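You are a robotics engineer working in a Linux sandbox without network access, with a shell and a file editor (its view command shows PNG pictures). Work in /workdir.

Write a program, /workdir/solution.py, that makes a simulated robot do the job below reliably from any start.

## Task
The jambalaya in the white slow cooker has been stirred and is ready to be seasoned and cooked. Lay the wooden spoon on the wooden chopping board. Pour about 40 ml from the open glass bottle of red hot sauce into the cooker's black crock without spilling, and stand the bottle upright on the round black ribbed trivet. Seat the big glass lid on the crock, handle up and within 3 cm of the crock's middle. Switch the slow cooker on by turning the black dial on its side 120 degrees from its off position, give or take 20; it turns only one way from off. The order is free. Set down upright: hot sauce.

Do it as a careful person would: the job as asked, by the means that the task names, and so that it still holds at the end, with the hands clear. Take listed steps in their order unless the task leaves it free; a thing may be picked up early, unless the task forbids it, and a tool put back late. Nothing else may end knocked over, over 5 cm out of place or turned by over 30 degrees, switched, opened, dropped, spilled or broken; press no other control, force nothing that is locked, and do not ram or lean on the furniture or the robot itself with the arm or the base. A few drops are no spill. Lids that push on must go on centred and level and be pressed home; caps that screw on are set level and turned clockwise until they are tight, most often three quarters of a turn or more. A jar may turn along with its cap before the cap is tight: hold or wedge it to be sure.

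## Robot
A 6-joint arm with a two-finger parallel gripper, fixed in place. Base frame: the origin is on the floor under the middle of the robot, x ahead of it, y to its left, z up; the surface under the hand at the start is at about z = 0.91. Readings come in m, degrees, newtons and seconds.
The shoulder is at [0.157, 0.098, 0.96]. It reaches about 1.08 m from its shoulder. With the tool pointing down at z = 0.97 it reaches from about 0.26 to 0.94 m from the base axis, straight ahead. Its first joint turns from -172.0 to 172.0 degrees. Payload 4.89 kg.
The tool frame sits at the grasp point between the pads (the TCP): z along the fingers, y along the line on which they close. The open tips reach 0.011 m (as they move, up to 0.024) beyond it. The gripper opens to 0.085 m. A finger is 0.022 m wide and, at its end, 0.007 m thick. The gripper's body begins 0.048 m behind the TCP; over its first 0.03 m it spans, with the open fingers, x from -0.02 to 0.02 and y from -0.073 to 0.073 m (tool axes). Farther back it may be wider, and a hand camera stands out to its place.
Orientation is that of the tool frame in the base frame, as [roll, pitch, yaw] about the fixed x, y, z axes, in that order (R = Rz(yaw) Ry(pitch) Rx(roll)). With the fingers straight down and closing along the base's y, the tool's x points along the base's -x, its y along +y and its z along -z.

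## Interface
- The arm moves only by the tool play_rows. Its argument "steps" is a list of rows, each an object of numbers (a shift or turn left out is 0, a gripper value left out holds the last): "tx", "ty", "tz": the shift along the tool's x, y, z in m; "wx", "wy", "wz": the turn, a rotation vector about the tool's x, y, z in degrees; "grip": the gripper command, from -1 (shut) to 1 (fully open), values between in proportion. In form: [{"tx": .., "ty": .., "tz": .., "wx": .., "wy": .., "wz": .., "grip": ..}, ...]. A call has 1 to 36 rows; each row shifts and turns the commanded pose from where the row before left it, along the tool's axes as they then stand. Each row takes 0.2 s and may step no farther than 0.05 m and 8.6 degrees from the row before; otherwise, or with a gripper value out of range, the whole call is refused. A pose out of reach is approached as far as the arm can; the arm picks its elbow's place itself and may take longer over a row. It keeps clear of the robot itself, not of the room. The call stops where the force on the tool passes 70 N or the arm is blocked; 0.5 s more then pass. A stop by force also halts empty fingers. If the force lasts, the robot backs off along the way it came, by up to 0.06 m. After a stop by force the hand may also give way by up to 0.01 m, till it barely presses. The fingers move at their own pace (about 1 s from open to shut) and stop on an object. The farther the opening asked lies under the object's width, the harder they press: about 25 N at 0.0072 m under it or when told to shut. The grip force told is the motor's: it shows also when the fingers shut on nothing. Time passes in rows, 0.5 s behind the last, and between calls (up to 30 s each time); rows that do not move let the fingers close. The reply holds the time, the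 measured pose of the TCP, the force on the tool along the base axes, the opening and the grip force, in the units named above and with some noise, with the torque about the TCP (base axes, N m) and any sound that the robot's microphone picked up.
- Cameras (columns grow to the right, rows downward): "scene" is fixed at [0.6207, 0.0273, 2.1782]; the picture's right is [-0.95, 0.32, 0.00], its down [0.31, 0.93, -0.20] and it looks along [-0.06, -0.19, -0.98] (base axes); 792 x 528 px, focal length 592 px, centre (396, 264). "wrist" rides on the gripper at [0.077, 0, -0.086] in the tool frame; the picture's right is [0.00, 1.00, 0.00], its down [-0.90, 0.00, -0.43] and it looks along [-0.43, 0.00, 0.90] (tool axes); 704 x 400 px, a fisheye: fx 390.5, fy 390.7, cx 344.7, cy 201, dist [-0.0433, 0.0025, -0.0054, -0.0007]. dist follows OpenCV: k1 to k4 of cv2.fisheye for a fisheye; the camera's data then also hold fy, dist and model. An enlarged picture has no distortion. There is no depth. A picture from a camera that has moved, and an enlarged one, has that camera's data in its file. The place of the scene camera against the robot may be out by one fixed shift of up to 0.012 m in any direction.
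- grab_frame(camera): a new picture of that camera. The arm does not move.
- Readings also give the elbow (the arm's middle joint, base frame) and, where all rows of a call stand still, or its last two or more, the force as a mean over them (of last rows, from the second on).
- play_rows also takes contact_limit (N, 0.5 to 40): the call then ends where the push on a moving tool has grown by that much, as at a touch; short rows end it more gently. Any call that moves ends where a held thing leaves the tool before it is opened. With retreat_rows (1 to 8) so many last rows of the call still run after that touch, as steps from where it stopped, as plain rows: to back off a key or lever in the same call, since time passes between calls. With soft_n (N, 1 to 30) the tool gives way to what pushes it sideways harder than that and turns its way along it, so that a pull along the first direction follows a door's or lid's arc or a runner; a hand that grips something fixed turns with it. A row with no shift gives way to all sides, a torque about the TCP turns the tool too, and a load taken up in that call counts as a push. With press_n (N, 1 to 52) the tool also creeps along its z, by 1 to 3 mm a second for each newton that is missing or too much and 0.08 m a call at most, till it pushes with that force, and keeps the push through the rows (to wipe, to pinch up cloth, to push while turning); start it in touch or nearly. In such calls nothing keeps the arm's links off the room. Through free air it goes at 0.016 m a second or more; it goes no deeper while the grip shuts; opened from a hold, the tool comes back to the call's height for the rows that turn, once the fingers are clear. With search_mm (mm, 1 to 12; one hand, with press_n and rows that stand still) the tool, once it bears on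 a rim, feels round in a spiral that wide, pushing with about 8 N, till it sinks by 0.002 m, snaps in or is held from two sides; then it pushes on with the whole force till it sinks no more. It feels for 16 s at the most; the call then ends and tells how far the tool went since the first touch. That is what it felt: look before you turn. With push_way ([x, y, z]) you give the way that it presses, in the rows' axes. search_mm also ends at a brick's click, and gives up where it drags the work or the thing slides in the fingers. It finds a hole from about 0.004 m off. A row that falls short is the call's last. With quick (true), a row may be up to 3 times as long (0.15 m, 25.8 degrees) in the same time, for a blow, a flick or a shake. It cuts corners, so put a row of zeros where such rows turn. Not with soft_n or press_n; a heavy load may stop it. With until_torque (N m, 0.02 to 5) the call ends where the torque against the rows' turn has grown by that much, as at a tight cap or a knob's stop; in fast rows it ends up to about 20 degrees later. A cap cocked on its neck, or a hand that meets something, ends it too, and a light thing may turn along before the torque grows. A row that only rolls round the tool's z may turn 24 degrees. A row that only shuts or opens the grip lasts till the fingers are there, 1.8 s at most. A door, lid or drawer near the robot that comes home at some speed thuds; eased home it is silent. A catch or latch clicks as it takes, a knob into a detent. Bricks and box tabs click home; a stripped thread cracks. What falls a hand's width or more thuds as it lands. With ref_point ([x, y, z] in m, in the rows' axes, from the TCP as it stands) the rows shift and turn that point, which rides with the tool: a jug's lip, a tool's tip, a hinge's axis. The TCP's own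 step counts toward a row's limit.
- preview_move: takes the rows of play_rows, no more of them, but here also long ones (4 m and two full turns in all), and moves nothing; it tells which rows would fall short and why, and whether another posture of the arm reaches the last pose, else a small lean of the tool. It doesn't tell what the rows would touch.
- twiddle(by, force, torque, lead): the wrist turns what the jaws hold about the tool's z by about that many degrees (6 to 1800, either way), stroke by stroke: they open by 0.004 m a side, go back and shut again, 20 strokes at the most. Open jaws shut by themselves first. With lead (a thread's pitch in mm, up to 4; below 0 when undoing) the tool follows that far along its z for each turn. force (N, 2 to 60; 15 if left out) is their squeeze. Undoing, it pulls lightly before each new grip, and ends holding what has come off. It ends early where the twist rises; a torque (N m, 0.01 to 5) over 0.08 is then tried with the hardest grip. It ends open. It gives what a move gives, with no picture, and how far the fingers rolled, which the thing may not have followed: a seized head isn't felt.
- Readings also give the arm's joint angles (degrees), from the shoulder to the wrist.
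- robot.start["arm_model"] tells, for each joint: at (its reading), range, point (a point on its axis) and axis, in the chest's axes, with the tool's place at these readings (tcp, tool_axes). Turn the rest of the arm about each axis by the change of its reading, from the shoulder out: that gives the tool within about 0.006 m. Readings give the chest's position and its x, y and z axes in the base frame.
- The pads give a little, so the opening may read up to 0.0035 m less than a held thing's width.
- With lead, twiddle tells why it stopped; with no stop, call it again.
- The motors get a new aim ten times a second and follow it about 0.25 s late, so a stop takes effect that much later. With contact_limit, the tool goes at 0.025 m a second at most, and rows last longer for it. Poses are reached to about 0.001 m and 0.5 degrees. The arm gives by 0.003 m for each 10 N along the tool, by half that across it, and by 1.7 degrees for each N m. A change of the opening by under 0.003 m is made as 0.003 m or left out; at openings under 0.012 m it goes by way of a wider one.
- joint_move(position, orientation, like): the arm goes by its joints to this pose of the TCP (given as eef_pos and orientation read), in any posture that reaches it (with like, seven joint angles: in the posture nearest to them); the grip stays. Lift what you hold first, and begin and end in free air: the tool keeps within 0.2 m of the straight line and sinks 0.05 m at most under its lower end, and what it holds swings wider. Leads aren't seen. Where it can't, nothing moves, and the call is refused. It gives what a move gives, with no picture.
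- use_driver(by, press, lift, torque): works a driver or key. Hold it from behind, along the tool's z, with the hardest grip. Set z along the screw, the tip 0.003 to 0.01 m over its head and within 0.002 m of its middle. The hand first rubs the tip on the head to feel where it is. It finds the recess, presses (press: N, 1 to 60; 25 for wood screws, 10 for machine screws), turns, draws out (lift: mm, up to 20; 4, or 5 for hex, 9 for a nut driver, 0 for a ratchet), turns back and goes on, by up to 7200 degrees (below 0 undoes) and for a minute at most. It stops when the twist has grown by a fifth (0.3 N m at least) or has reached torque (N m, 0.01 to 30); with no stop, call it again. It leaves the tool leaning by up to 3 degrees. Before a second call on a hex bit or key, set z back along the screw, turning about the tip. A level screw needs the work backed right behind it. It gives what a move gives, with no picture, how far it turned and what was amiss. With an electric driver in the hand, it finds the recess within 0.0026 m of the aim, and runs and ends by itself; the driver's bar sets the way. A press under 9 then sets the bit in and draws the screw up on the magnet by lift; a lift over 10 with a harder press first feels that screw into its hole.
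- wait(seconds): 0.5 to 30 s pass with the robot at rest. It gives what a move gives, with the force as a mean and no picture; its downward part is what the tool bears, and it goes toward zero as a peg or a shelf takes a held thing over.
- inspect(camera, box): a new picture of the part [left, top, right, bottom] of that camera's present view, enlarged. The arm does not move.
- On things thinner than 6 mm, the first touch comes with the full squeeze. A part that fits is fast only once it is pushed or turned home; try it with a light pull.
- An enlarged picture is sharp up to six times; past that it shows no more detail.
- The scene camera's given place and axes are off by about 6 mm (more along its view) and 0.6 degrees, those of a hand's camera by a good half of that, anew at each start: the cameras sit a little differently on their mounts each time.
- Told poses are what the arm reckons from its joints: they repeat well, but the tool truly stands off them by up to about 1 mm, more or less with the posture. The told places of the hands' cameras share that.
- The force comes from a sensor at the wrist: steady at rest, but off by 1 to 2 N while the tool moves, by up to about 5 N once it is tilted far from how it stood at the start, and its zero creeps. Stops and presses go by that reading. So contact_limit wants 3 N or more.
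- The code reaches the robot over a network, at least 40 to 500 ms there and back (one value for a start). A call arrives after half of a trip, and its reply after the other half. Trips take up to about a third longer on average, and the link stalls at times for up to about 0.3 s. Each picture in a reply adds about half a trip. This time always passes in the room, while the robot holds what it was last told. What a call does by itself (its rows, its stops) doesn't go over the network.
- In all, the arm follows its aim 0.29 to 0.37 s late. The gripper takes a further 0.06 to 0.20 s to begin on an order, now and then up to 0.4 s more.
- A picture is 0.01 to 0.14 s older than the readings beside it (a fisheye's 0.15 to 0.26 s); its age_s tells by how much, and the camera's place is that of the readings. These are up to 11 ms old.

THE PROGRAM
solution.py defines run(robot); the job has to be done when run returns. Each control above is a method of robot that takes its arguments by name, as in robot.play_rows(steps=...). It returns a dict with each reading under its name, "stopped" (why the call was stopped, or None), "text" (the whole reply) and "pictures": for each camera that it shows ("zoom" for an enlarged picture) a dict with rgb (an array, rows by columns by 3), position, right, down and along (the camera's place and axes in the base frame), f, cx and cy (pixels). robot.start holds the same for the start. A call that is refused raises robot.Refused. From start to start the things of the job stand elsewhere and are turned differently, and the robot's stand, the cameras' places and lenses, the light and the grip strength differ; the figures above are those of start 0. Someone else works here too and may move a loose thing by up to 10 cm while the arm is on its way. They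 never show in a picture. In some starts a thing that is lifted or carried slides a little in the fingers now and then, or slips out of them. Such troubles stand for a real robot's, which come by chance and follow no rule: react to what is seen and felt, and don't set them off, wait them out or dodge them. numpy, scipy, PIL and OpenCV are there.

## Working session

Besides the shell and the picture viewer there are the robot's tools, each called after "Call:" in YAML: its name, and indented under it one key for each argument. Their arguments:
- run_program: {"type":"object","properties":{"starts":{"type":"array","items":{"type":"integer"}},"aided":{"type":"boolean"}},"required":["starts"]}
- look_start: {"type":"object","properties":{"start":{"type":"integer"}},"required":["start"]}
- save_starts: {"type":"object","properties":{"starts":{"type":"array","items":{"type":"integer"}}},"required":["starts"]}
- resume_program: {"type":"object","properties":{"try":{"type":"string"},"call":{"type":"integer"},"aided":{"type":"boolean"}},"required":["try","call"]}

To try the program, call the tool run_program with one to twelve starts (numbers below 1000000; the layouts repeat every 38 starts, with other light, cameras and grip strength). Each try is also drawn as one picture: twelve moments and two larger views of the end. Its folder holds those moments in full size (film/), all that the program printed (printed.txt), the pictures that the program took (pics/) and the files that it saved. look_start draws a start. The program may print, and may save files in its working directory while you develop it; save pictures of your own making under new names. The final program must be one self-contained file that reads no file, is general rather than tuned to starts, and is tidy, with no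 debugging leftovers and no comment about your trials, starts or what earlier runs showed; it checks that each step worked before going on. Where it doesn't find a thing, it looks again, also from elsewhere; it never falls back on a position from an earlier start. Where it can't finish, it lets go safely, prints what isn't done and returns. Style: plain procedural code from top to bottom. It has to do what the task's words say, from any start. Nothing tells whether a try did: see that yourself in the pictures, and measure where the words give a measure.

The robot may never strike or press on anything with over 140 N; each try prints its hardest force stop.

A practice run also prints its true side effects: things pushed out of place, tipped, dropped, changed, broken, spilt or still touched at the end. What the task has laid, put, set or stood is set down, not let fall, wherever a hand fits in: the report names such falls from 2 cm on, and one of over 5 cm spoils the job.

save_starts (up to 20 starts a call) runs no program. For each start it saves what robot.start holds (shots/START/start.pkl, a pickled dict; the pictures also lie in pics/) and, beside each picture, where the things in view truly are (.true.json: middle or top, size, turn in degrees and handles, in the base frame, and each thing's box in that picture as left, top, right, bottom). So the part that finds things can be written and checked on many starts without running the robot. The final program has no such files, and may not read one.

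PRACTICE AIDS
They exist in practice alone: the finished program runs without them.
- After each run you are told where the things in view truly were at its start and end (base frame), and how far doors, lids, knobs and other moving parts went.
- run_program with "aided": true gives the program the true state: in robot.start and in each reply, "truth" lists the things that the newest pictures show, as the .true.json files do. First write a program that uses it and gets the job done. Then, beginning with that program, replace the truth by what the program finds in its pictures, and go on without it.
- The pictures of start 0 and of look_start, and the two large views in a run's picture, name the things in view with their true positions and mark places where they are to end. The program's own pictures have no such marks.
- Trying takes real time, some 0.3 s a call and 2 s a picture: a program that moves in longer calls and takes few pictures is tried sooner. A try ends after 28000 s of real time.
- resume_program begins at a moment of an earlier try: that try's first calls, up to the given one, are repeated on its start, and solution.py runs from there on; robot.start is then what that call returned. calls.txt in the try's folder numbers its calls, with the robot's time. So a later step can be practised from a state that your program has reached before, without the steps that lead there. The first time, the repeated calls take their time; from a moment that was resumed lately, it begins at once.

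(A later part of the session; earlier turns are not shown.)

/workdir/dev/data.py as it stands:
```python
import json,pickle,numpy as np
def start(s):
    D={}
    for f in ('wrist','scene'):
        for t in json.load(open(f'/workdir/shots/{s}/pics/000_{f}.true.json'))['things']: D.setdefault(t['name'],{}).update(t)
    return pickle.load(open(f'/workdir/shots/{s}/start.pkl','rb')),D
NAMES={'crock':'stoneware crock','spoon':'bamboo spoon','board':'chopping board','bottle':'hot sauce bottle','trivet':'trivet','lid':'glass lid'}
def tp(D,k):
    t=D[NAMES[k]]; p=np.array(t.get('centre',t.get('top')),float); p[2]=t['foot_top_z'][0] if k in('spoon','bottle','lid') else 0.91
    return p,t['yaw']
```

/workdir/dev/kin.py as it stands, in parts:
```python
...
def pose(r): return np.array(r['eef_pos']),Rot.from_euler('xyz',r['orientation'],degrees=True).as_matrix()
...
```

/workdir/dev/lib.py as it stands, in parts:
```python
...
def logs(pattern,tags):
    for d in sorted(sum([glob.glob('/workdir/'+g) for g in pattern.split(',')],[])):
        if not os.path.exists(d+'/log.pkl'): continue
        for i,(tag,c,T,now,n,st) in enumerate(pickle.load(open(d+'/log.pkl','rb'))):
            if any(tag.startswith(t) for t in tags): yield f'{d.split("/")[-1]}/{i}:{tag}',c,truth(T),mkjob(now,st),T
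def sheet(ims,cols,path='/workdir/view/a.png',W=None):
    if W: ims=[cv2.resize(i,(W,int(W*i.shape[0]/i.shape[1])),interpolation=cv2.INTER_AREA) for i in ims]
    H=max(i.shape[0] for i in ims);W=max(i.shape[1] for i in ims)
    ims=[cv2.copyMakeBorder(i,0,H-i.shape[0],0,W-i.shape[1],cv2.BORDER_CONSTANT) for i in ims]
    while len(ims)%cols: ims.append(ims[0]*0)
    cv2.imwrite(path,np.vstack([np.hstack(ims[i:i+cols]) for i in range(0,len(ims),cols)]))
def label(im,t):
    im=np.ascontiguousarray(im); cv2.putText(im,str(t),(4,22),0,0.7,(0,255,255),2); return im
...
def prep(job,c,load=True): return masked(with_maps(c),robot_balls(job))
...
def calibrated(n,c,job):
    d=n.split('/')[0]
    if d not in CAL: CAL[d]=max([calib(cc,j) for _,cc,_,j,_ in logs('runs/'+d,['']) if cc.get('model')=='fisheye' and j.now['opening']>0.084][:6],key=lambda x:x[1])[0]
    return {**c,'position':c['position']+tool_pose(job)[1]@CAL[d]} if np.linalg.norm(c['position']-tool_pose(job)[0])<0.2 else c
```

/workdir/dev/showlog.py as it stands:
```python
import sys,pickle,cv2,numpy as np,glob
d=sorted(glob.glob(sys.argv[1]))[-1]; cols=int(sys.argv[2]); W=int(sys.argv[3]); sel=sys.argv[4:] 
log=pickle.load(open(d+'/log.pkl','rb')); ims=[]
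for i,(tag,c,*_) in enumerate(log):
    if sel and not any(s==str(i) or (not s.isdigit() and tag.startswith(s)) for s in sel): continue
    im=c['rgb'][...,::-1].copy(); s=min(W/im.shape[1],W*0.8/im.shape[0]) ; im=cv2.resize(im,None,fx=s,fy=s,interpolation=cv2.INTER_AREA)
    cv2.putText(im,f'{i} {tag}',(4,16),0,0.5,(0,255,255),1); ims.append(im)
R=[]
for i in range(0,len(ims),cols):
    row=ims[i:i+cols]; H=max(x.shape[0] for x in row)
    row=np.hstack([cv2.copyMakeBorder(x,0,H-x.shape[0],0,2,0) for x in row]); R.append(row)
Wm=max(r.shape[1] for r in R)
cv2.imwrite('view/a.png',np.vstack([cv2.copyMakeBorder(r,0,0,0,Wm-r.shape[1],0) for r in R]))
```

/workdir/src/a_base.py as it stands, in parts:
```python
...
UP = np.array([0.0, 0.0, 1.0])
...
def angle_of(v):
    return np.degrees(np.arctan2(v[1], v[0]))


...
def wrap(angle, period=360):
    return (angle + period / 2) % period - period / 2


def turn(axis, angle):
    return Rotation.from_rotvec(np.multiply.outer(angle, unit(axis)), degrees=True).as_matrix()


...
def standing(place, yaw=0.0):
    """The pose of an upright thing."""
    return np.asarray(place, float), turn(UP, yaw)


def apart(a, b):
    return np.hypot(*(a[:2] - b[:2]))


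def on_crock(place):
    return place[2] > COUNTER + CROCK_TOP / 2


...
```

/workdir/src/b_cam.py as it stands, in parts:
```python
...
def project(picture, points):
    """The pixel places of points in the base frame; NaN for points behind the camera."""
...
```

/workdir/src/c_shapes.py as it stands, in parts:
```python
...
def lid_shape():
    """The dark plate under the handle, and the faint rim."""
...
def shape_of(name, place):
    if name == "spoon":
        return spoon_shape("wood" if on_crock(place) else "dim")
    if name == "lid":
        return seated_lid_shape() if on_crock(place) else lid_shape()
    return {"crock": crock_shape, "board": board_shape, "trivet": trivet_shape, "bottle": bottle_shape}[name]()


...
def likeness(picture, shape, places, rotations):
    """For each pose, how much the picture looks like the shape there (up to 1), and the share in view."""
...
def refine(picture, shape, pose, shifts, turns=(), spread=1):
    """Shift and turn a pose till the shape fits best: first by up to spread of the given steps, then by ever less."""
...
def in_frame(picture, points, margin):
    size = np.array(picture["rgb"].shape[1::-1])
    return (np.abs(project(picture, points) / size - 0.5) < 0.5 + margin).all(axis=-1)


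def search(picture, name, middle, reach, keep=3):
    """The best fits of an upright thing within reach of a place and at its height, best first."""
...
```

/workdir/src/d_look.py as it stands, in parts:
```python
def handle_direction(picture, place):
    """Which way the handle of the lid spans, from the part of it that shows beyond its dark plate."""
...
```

```bash
cd /workdir && ls runs; ls runs/020_start20; cat dev/fake.py
```

```text
003_start17
004_start17
005_start17
006_start17
007_start17
007_start3
008_start18
009_start0
010_start0
011_start0
012_start0
013_start0
014_start1
014_start2
014_start22
014_start5
015_start3
015_start4
016_start10
016_start4
016_start6
016_start7
016_start8
016_start9
017_start10
018_start10
019_start11
019_start12
019_start13
019_start14
019_start15
019_start16
020_start15
020_start19
020_start20
020_start21
020_start23
020_start24
020_start25
020_start35
calls.pkl
calls.txt
film
film.png
log.pkl
pics
printed.txt
solution.py
"""Kinematic dry run of the whole program over all layouts, with perception replaced by the truth."""
from lib import *
import lib,traceback
class Fake:
    class Refused(Exception): pass
    def __init__(s,r,T):
        s.start=r; s.pose=tool_pose(SimpleNamespace(now=r)); s.open=0.085; s.T=T; s.rows=0; s.calls=0; s.minroom=(9,''); s.job=None; s.q=joints_for(s.pose); s.log=[]
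    def reply(s,stop=None):
        return {'eef_pos':list(s.pose[0]),'orientation':list(Rotation.from_matrix(s.pose[1]).as_euler('xyz',degrees=True)),'opening':s.open,'stopped':stop,'joint angles':np.insert(s.q,2,0)}
    def wait(s,seconds): return s.reply()
    def play_rows(s,steps,contact_limit=None):
        s.calls+=1; f=sys._getframe(); names=[]
        while f: names.append(f.f_code.co_name); f=f.f_back
        for row in steps:
            s.rows+=1
            if 'grip' in row:
                s.open=(row['grip']+1)/2*0.085
                if row['grip']==-1: s.open={'lay_spoon':0.0256,'season':0.0445,'cover':0.0124,'switch_on':0.045}[[n for n in names if n in('lay_spoon','season','cover','switch_on')][0]]
            t=np.array([row.get(k,0) for k in('tx','ty','tz')]); w=np.array([row.get(k,0) for k in('wx','wy','wz')])
            assert np.linalg.norm(t)<=0.05 and np.linalg.norm(w)<=8.6
            s.pose=compose(s.pose,(t,Rotation.from_rotvec(w,degrees=True).as_matrix()))
            q=joints_for(s.pose)
            if q is None: print('    UNREACHABLE in',names[1:6]); return s.reply('unreachable')
            if abs(q-s.q).max()>30: print('    JUMP in',names[1:6],s.q,q)
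            s.q=q
            if s.job:
                room=clearance(s.job,q,tips='travel' in names or 'tip' in names)
                if room<s.minroom[0]: s.minroom=(room,'<'.join(n for n in names[2:6]),q.round())
            if 'lower' in names and s.pose[0][2]<sys._getframe(3).f_locals['goal'][0][2]+0.0001: return s.reply('touch')
        return s.reply()
def fspot(job,name,picture,guess=None,least=0):
    R=job.robot; R.job=job; p,y=R.T[name]; place=(guess or job.things[name])[0]
    if abs(place[2]-p[2])>0.005: return 0.001
    off=apart(p,place)
    if off>0.17: return None
    job.things[name]=standing(p,y); return off
V=[0]
def fsauce(job):
    return V[0]
def ftip(job,d,t):
    _tip(job,d,t); V[0]=min(V[0],volume(max(t,1),0.183*np.cos(np.radians(t))-0.008*np.sin(np.radians(t)))+18) if t>60 else V[0]
A=[0]
def fturn(job,dial,by): _turn(job,dial,by); A[0]+=by
_tip,_turn=lib.tip,lib.turn_dial
lib.tip=ftip; lib.turn_dial=fturn; lib.sauce_left=fsauce; lib.spot=fspot
lib.look=lambda job,*a,**k:{}; lib.with_maps=lambda p:p; lib.masked=lambda p,b:p
lib.scene_guesses=lambda job,name,pic:[standing(*job.robot.T[name])]
lib.handle_direction=lambda pic,place:CUR['lid'][1]
def fdial(job,pic):
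    d=dial_at(job,CUR['crock'][1]-90); eye=compose(tool_pose(job),(CAMERA_PLACE,np.eye(3)))[0]
    a=wrap(angle_of(eye-job.things['crock'][0])-angle_of(d[1][:,2]))
    if abs(a)>50: print('    dial seen at',a)
    return d if abs(a)<60 else None
lib.spot_dial=fdial; lib.pointer_angle=lambda p,d:A[0]-90
if __name__=='__main__':
    shift=float(sys.argv[1]); rng=np.random.default_rng(int(sys.argv[2]))
    for s,r,T in starts([int(x) for x in sys.argv[3:]] or range(38)):
        if 'board' not in T: T['board']=(T['crock'][0]+[-0.3,-0.39,0],-93)
        note=''
        if shift:
            RAD={'bottle':0.03,'trivet':0.09,'lid':0.115,'board':0.16,'crock':0.16}
            k=rng.choice(['bottle','trivet','lid','board'])
            for _ in range(100):
                p=T[k][0]+heading(rng.uniform(0,360))*shift
                edge=(turn(UP,161-T['crock'][1])@(p-T['crock'][0]))[0]
                if all(apart(p,T[o][0])>RAD[k]+RAD[o] for o in RAD if o!=k) and edge>-0.46+0.5*RAD[k]: T[k]=(p,T[k][1]); note=f'{k} at {p[:2].round(2)}'; break
        CUR=T; V[0]=rng.uniform(80,140); A[0]=0; R=Fake(r,T); t=time.time(); print(s,note,end=' ')
        try: run(R)
        except Exception: traceback.print_exc(limit=-3)
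        print('      rows',R.rows,'room %.3f'%R.minroom[0],R.minroom[1:],'%.1fs'%(time.time()-t))
```

```bash
cd /workdir && python - <<'E'
import pickle
log=pickle.load(open('runs/020_start20/log.pkl','rb'))
for i,x in enumerate(log[:24]): print(i,x[0],x[4])
E
python dev/showlog.py 'runs/020_start20' 2 700 13 14 15 16 17 19
```

```text
0 start_:scene 0
1 start_:wrist 0
2 find_crock:wrist 3
3 find_board:wrist 6
4 find_spoon:wrist 9
5 still_there_spoon:wrist 12
6 still_there_spoon:wrist 16
7 still_there_spoon:wrist 19
8 find_crock:wrist 30
9 find_board:wrist 33
10 find_spoon:wrist 36
11 find_spoon:wrist 39
12 guesses_spoon:scene 41
13 find_spoon:wrist 44
14 still_there_spoon:wrist 47
15 still_there_spoon:wrist 51
16 still_there_spoon:wrist 54
17 find_crock:wrist 62
18 find_spoon:wrist 65
19 find_bottle:wrist 68
20 still_there_bottle:wrist 71
21 still_there_bottle:wrist 75
22 still_there_bottle:wrist 78
23 find_bottle:wrist 89
```

View /workdir/view/a.png

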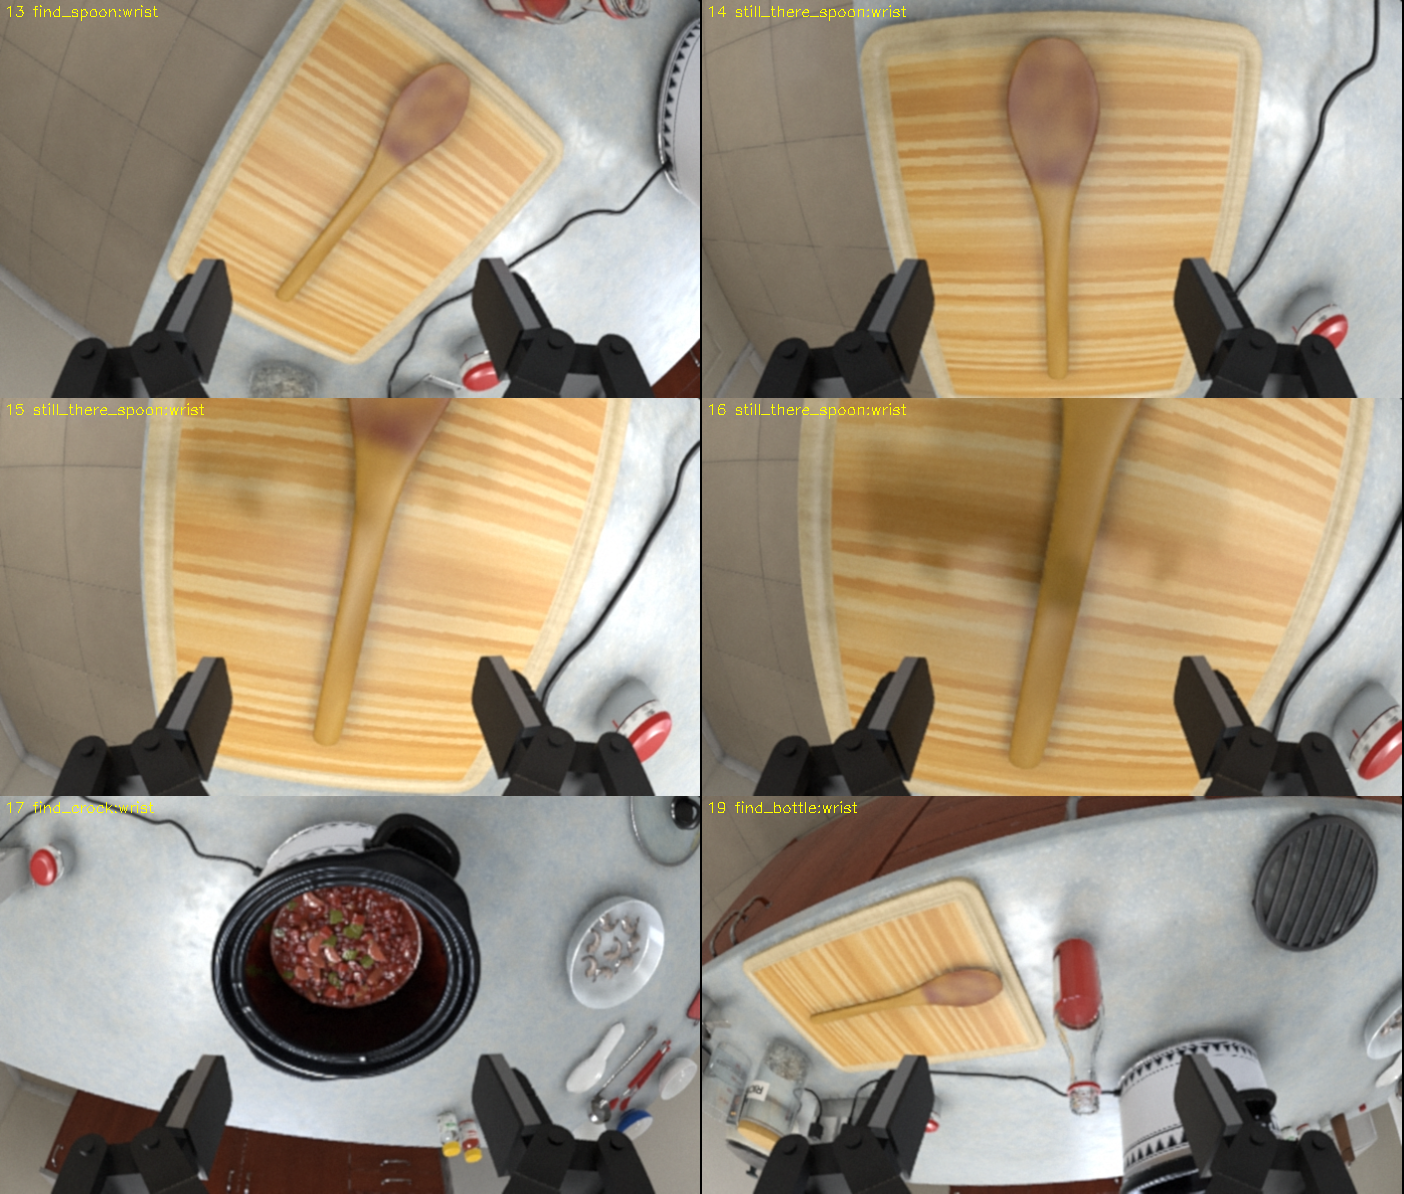

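```bash
cd /workdir/dev && cat > t_spoon.py <<'E'
from lib import *
for n,c,T,job,raw in logs('runs/016*,runs/019*,runs/020*',['find_spoon','still_there_spoon']):
    if 'spoon' not in T or on_crock(T['spoon'][0]) or c.get('model')!='fisheye': continue
    c=calibrated(n,c,job); pic=prep(job,c); p,y=T['spoon']
    if not in_frame(pic,p,0): continue
    out=[]
    for z in (0.92,0.91):
        q=p.copy(); q[2]=z
        f=search(pic,'spoon',q,0.16)
        out.append('%.2f %.2f err %.1f yaw %.1f'%(f[0].score,f[1].score,apart(f[0].place,p)*1e3,wrap(angle_of(f[0].pose[1][:,0])-y)))
    g=[refine(pic,shape_of('spoon',p),standing(p,y+fl),0.006*np.eye(3)[:2],[4*UP]).score for fl in (0,180)]
    print(n,out,np.round(g,2))
E
python t_spoon.py
```

```text
016_start10/19:find_spoon:wrist ['0.76 0.57 err 10.6 yaw -2.8', '0.74 0.60 err 5.3 yaw -1.8'] [0.74 0.62]
016_start4/27:find_spoon:wrist ['0.77 0.53 err 5.4 yaw -1.4', '0.74 0.54 err 6.1 yaw -1.5'] [0.74 0.56]
016_start6/21:find_spoon:wrist ['0.57 0.56 err 16.1 yaw -173.5', '0.57 0.52 err 21.0 yaw -173.5'] [0.51 0.57]
016_start6/22:find_spoon:wrist ['0.56 0.50 err 16.7 yaw -173.5', '0.56 0.50 err 10.9 yaw -2.0'] [0.56 0.47]
016_start6/24:find_spoon:wrist ['0.61 0.52 err 7.5 yaw -0.5', '0.60 0.53 err 8.1 yaw -3.4'] [0.6  0.59]
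016_start6/25:find_spoon:wrist ['0.57 0.48 err 12.6 yaw -2.7', '0.54 0.46 err 8.3 yaw -3.1'] [0.54 0.54]
016_start6/26:find_spoon:wrist ['0.71 0.52 err 7.4 yaw -0.5', '0.68 0.50 err 9.2 yaw -173.3'] [0.69 0.68]
016_start6/31:find_spoon:wrist ['0.73 0.55 err 6.2 yaw 2.8', '0.70 0.45 err 13.1 yaw 3.2'] [0.73 0.65]
016_start7/27:find_spoon:wrist ['0.73 0.56 err 6.8 yaw -1.5', '0.71 0.57 err 5.4 yaw -1.6'] [0.73 0.66]
016_start8/29:find_spoon:wrist ['0.79 0.56 err 4.7 yaw -2.2', '0.74 0.56 err 5.5 yaw -2.3'] [0.79 0.65]
016_start9/28:find_spoon:wrist ['0.78 0.57 err 7.7 yaw -1.8', '0.75 0.58 err 14.3 yaw -2.5'] [0.78 0.66]
019_start11/8:find_spoon:wrist ['0.70 0.48 err 5.2 yaw -2.5', '0.66 0.48 err 4.8 yaw -2.0'] [0.72 0.57]
019_start12/8:find_spoon:wrist ['0.67 0.48 err 10.5 yaw -2.5', '0.65 0.47 err 6.9 yaw -2.9'] [0.65 0.6 ]
019_start13/8:find_spoon:wrist ['0.66 0.45 err 7.6 yaw -2.0', '0.64 0.49 err 6.6 yaw -2.3'] [0.67 0.62]
019_start14/8:find_spoon:wrist ['0.67 0.49 err 13.8 yaw -2.7', '0.64 0.46 err 12.1 yaw -2.5'] [0.67 0.55]
019_start15/13:find_spoon:wrist ['0.71 0.49 err 7.1 yaw -2.2', '0.67 0.46 err 7.6 yaw -2.0'] [0.71 0.61]
019_start16/8:find_spoon:wrist ['0.72 0.48 err 3.7 yaw 0.5', '0.65 0.48 err 6.2 yaw -1.8'] [0.73 0.58]
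020_start15/8:find_spoon:wrist ['0.69 0.51 err 4.0 yaw 0.4', '0.66 0.53 err 2.4 yaw -1.4'] [0.7  0.61]
020_start19/8:find_spoon:wrist ['0.67 0.42 err 10.6 yaw -1.5', '0.63 0.48 err 26.8 yaw -169.7'] [0.68 0.6 ]
020_start20/10:find_spoon:wrist ['0.66 0.52 err 13.4 yaw 174.6', '0.68 0.53 err 17.0 yaw 174.0'] [0.62 0.66]
020_start20/11:find_spoon:wrist ['0.62 0.52 err 12.1 yaw 174.4', '0.64 0.52 err 18.2 yaw 173.1'] [0.6  0.63]
020_start20/13:find_spoon:wrist ['0.71 0.49 err 1.4 yaw 0.6', '0.65 0.50 err 4.0 yaw -1.0'] [0.71 0.6 ]
020_start20/14:still_there_spoon:wrist ['0.58 0.52 err 14.0 yaw -171.1', '0.56 0.51 err 16.6 yaw -171.4'] [0.67 0.57]
020_start20/15:still_there_spoon:wrist ['0.60 0.58 err 3.3 yaw 0.7', '0.58 0.49 err 51.9 yaw -170.7'] [0.59 0.57]
020_start20/16:still_there_spoon:wrist ['0.61 0.57 err 40.8 yaw -171.6', '0.62 0.55 err 43.1 yaw -171.0'] [0.58 0.56]
020_start20/18:find_spoon:wrist ['0.77 0.56 err 7.0 yaw -1.6', '0.74 0.57 err 5.0 yaw -1.5'] [0.77 0.66]
020_start21/8:find_spoon:wrist ['0.71 0.48 err 8.5 yaw -1.7', '0.67 0.46 err 6.9 yaw -2.0'] [0.71 0.56]
020_start23/8:find_spoon:wrist ['0.71 0.47 err 6.8 yaw -1.7', '0.67 0.48 err 5.0 yaw -1.6'] [0.71 0.56]
020_start24/8:find_spoon:wrist ['0.69 0.50 err 9.5 yaw -1.0', '0.64 0.52 err 6.8 yaw -0.6'] [0.69 0.58]
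020_start25/8:find_spoon:wrist ['0.69 0.47 err 4.8 yaw -2.0', '0.65 0.46 err 3.8 yaw -2.0'] [0.69 0.55]
020_start35/8:find_spoon:wrist ['0.68 0.46 err 3.5 yaw 0.0', '0.64 0.44 err 7.8 yaw -2.0'] [0.69 0.58]
```

```bash
cd /workdir/dev && cat > t_lidview.py <<'E'
from lib import *
ims=[]
for n,c,T,job,raw in logs('runs/016*,runs/019*,runs/020*',['find_lid']):
    if 'lid' not in T or on_crock(T['lid'][0]) or c.get('model')!='fisheye': continue
    c=calibrated(n,c,job); pic=prep(job,c); p,y=T['lid']
    if not in_frame(pic,p,0): continue
    f=search(pic,'lid',p,0.16)
    terms=[likeness(pic,[(1,*t[1:])],f[0].place[None],f[0].pose[1][None])[0][0] for t in lid_shape()]
    h=wrap(handle_direction(pic,f[0].place)-y,180)
    print(n,'%.2f %.2f err %.1f'%(f[0].score,f[1].score,apart(f[0].place,p)*1e3),np.round(terms,2),'handle',round(h),'view',round(wrap(angle_of(p-c['position'])-y,180)))
    u,v=project(pic,p+0.04*UP).astype(int); im=cv2.copyMakeBorder(c['rgb'][...,::-1],100,100,100,100,0)[v+20:v+180,u:u+200]
    im=cv2.resize(im,None,fx=1.6,fy=1.6,interpolation=cv2.INTER_CUBIC)
    ims.append(label(im,n.split('/')[0][4:]+' %.2f %d'%(f[0].score,h)))
sheet(ims,5)
E
python t_lidview.py
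```

```text
016_start10/29:find_lid:wrist 0.62 0.27 err 3.0 [0.56 0.94 0.52 0.68] handle 13 view -62
016_start4/39:find_lid:wrist 0.68 0.22 err 5.3 [0.66 0.96 0.39 0.75] handle 0 view 24
016_start6/41:find_lid:wrist 0.63 0.18 err 4.0 [0.66 0.85 0.19 0.79] handle -5 view 17
016_start7/80:find_lid:wrist 0.55 0.46 err 1.0 [0.55 0.81 0.15 0.75] handle 0 view -87
016_start8/39:find_lid:wrist 0.56 0.45 err 12.9 [0.51 0.82 0.36 0.75] handle 8 view -81
016_start8/41:find_lid:wrist 0.62 0.40 err 3.6 [0.6  0.82 0.42 0.72] handle 4 view -77
016_start8/42:find_lid:wrist 0.54 0.42 err 13.4 [0.51 0.72 0.3  0.76] handle 2 view -78
016_start9/37:find_lid:wrist 0.54 0.41 err 6.2 [0.5  0.86 0.32 0.65] handle 17 view -73
019_start11/24:find_lid:wrist 0.67 0.34 err 2.4 [0.61 0.94 0.57 0.77] handle 14 view -52
019_start12/21:find_lid:wrist 0.57 0.43 err 0.9 [0.55 0.88 0.22 0.72] handle -3 view 87
019_start13/23:find_lid:wrist 0.57 0.34 err 7.4 [ 0.61  0.86 -0.02  0.79] handle 3 view -49
019_start14/28:find_lid:wrist 0.67 0.16 err 2.0 [0.73 0.77 0.12 0.91] handle -1 view -4
019_start14/32:find_lid:wrist 0.66 0.19 err 1.8 [0.75 0.7  0.07 0.91] handle -2 view -3
019_start15/26:find_lid:wrist 0.57 0.38 err 5.5 [0.49 0.94 0.45 0.67] handle 17 view -73
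019_start16/22:find_lid:wrist 0.61 0.45 err 6.4 [0.53 0.85 0.57 0.76] handle -6 view 85
019_start16/26:find_lid:wrist 0.64 0.26 err 6.1 [0.65 0.86 0.2  0.92] handle 13 view 78
019_start16/27:find_lid:wrist 0.46 0.30 err 1.8 [0.4  0.57 0.39 0.77] handle 13 view -46
020_start15/23:find_lid:wrist 0.55 0.38 err 5.4 [0.49 0.93 0.33 0.66] handle 11 view -72
020_start19/25:find_lid:wrist 0.58 0.22 err 2.0 [0.54 0.7  0.33 0.99] handle -9 view 12
020_start20/37:find_lid:wrist 0.43 0.23 err 9.0 [0.34 0.43 0.41 0.99] handle -15 view -12
020_start21/22:find_lid:wrist 0.70 0.18 err 3.7 [0.7  0.92 0.44 0.81] handle 1 view 5
020_start21/27:find_lid:wrist 0.73 0.17 err 4.0 [0.71 0.94 0.56 0.82] handle 1 view 3
020_start23/24:find_lid:wrist 0.61 0.17 err 2.6 [0.63 0.9  0.06 0.89] handle 9 view 19
020_start24/25:find_lid:wrist 0.45 0.27 err 8.8 [0.33 0.72 0.36 0.88] handle -21 view 56
020_start25/22:find_lid:wrist 0.57 0.40 err 9.9 [0.55 0.74 0.4  0.73] handle 11 view -70
020_start35/21:find_lid:wrist 0.59 0.17 err 5.2 [0.58 0.86 0.19 0.86] handle 3 view -85
```

View /workdir/view/a.png

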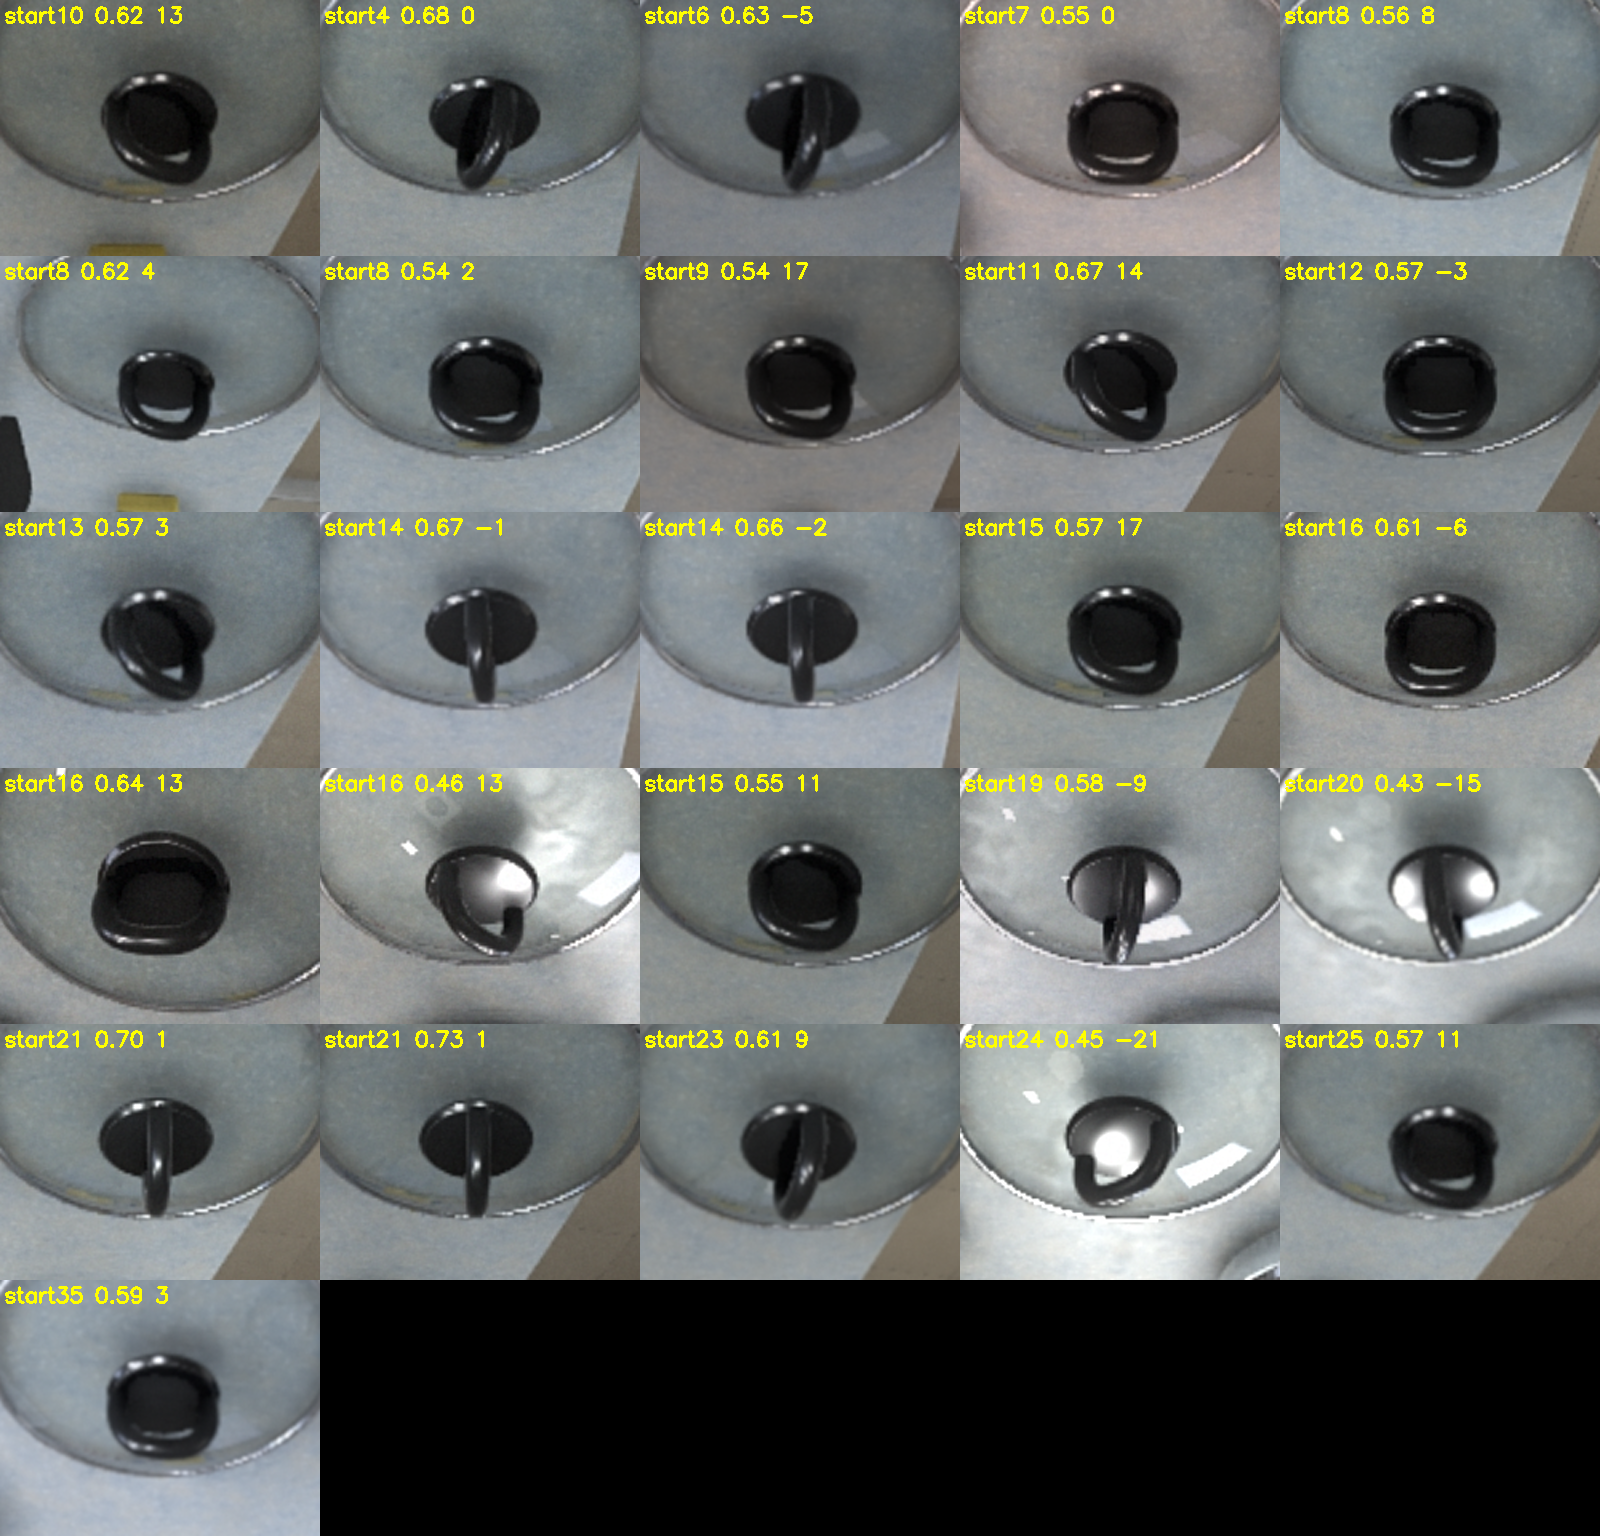

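```bash
cd /workdir/dev && cat > t_spoon2.py <<'E'
from lib import *
ims=[]
for n,c,T,job,raw in list(logs('runs/020_start20,runs/020_start19,runs/019_start14',['find_spoon','still_there_spoon'])):
    if 'spoon' not in T or c.get('model')!='fisheye': continue
    c=calibrated(n,c,job); pic=prep(job,c); p,y=T['spoon']
    if not in_frame(pic,p,0): continue
    if on_crock(p) and 'start20' not in n: continue
    X,Y=np.meshgrid(np.arange(-0.17,0.17,0.0005),np.arange(-0.05,0.05,0.0005))
    P=p+np.stack([X,Y,0*X+0.005],-1)@turn(UP,y).T
    uv=project(pic,P).astype(np.float32)
    im=cv2.remap(c['rgb'][...,::-1].copy(),uv[...,0],uv[...,1],cv2.INTER_CUBIC)
    x=np.linspace(-0.14,0.14,15); half=np.interp(x, [-0.15, 0, 0.04, 0.07, 0.1, 0.12, 0.15], [0.0105, 0.0095, 0.0135, 0.025, 0.029, 0.0275, 0.013])
    for a,b in zip(x,half):
        for s in(1,-1): cv2.circle(im,(int((a+0.17)/0.0005),int((s*b+0.05)/0.0005)),2,(0,255,0),-1)
    for a in(-0.15,0.15): cv2.circle(im,(int((a+0.17)/0.0005),100),2,(0,255,0),-1)
    terms=[likeness(pic,[(1,*t[1:])],p[None],turn(UP,y)[None])[0][0] for t in shape_of('spoon',p)]
    print(n,np.round(terms,2),raw['spoon'].get('size'))
    ims.append(label(im,n[4:]))
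sheet(ims,2)
E
python t_spoon2.py
```

```text
019_start14/8:find_spoon:wrist [0.2  0.73 0.67 0.7 ] [0.3, 0.058, 0.007]
020_start19/8:find_spoon:wrist [0.45 0.74 0.69 0.8 ] [0.3, 0.058, 0.007]
020_start20/4:find_spoon:wrist [0.79 0.9  0.89 0.88] [0.3, 0.058, 0.007]
020_start20/5:still_there_spoon:wrist [0.83 0.89 0.78 0.91] [0.3, 0.058, 0.007]
020_start20/6:still_there_spoon:wrist [0.81 0.81 0.   0.84] [0.3, 0.058, 0.007]
020_start20/7:still_there_spoon:wrist [0.75 0.77 0.   0.73] [0.3, 0.058, 0.007]
020_start20/10:find_spoon:wrist [0.33 0.75 0.49 0.89] [0.3, 0.058, 0.007]
020_start20/11:find_spoon:wrist [0.29 0.72 0.47 0.87] [0.3, 0.058, 0.007]
020_start20/13:find_spoon:wrist [0.59 0.83 0.74 0.78] [0.3, 0.058, 0.007]
020_start20/14:still_there_spoon:wrist [0.58 0.8  0.15 0.69] [0.3, 0.058, 0.007]
020_start20/15:still_there_spoon:wrist [0.41 0.6  0.43 0.78] [0.3, 0.058, 0.007]
020_start20/16:still_there_spoon:wrist [0.26 0.61 0.37 0.82] [0.3, 0.058, 0.007]
020_start20/18:find_spoon:wrist [0.52 0.83 0.72 0.9 ] [0.3, 0.058, 0.007]
```

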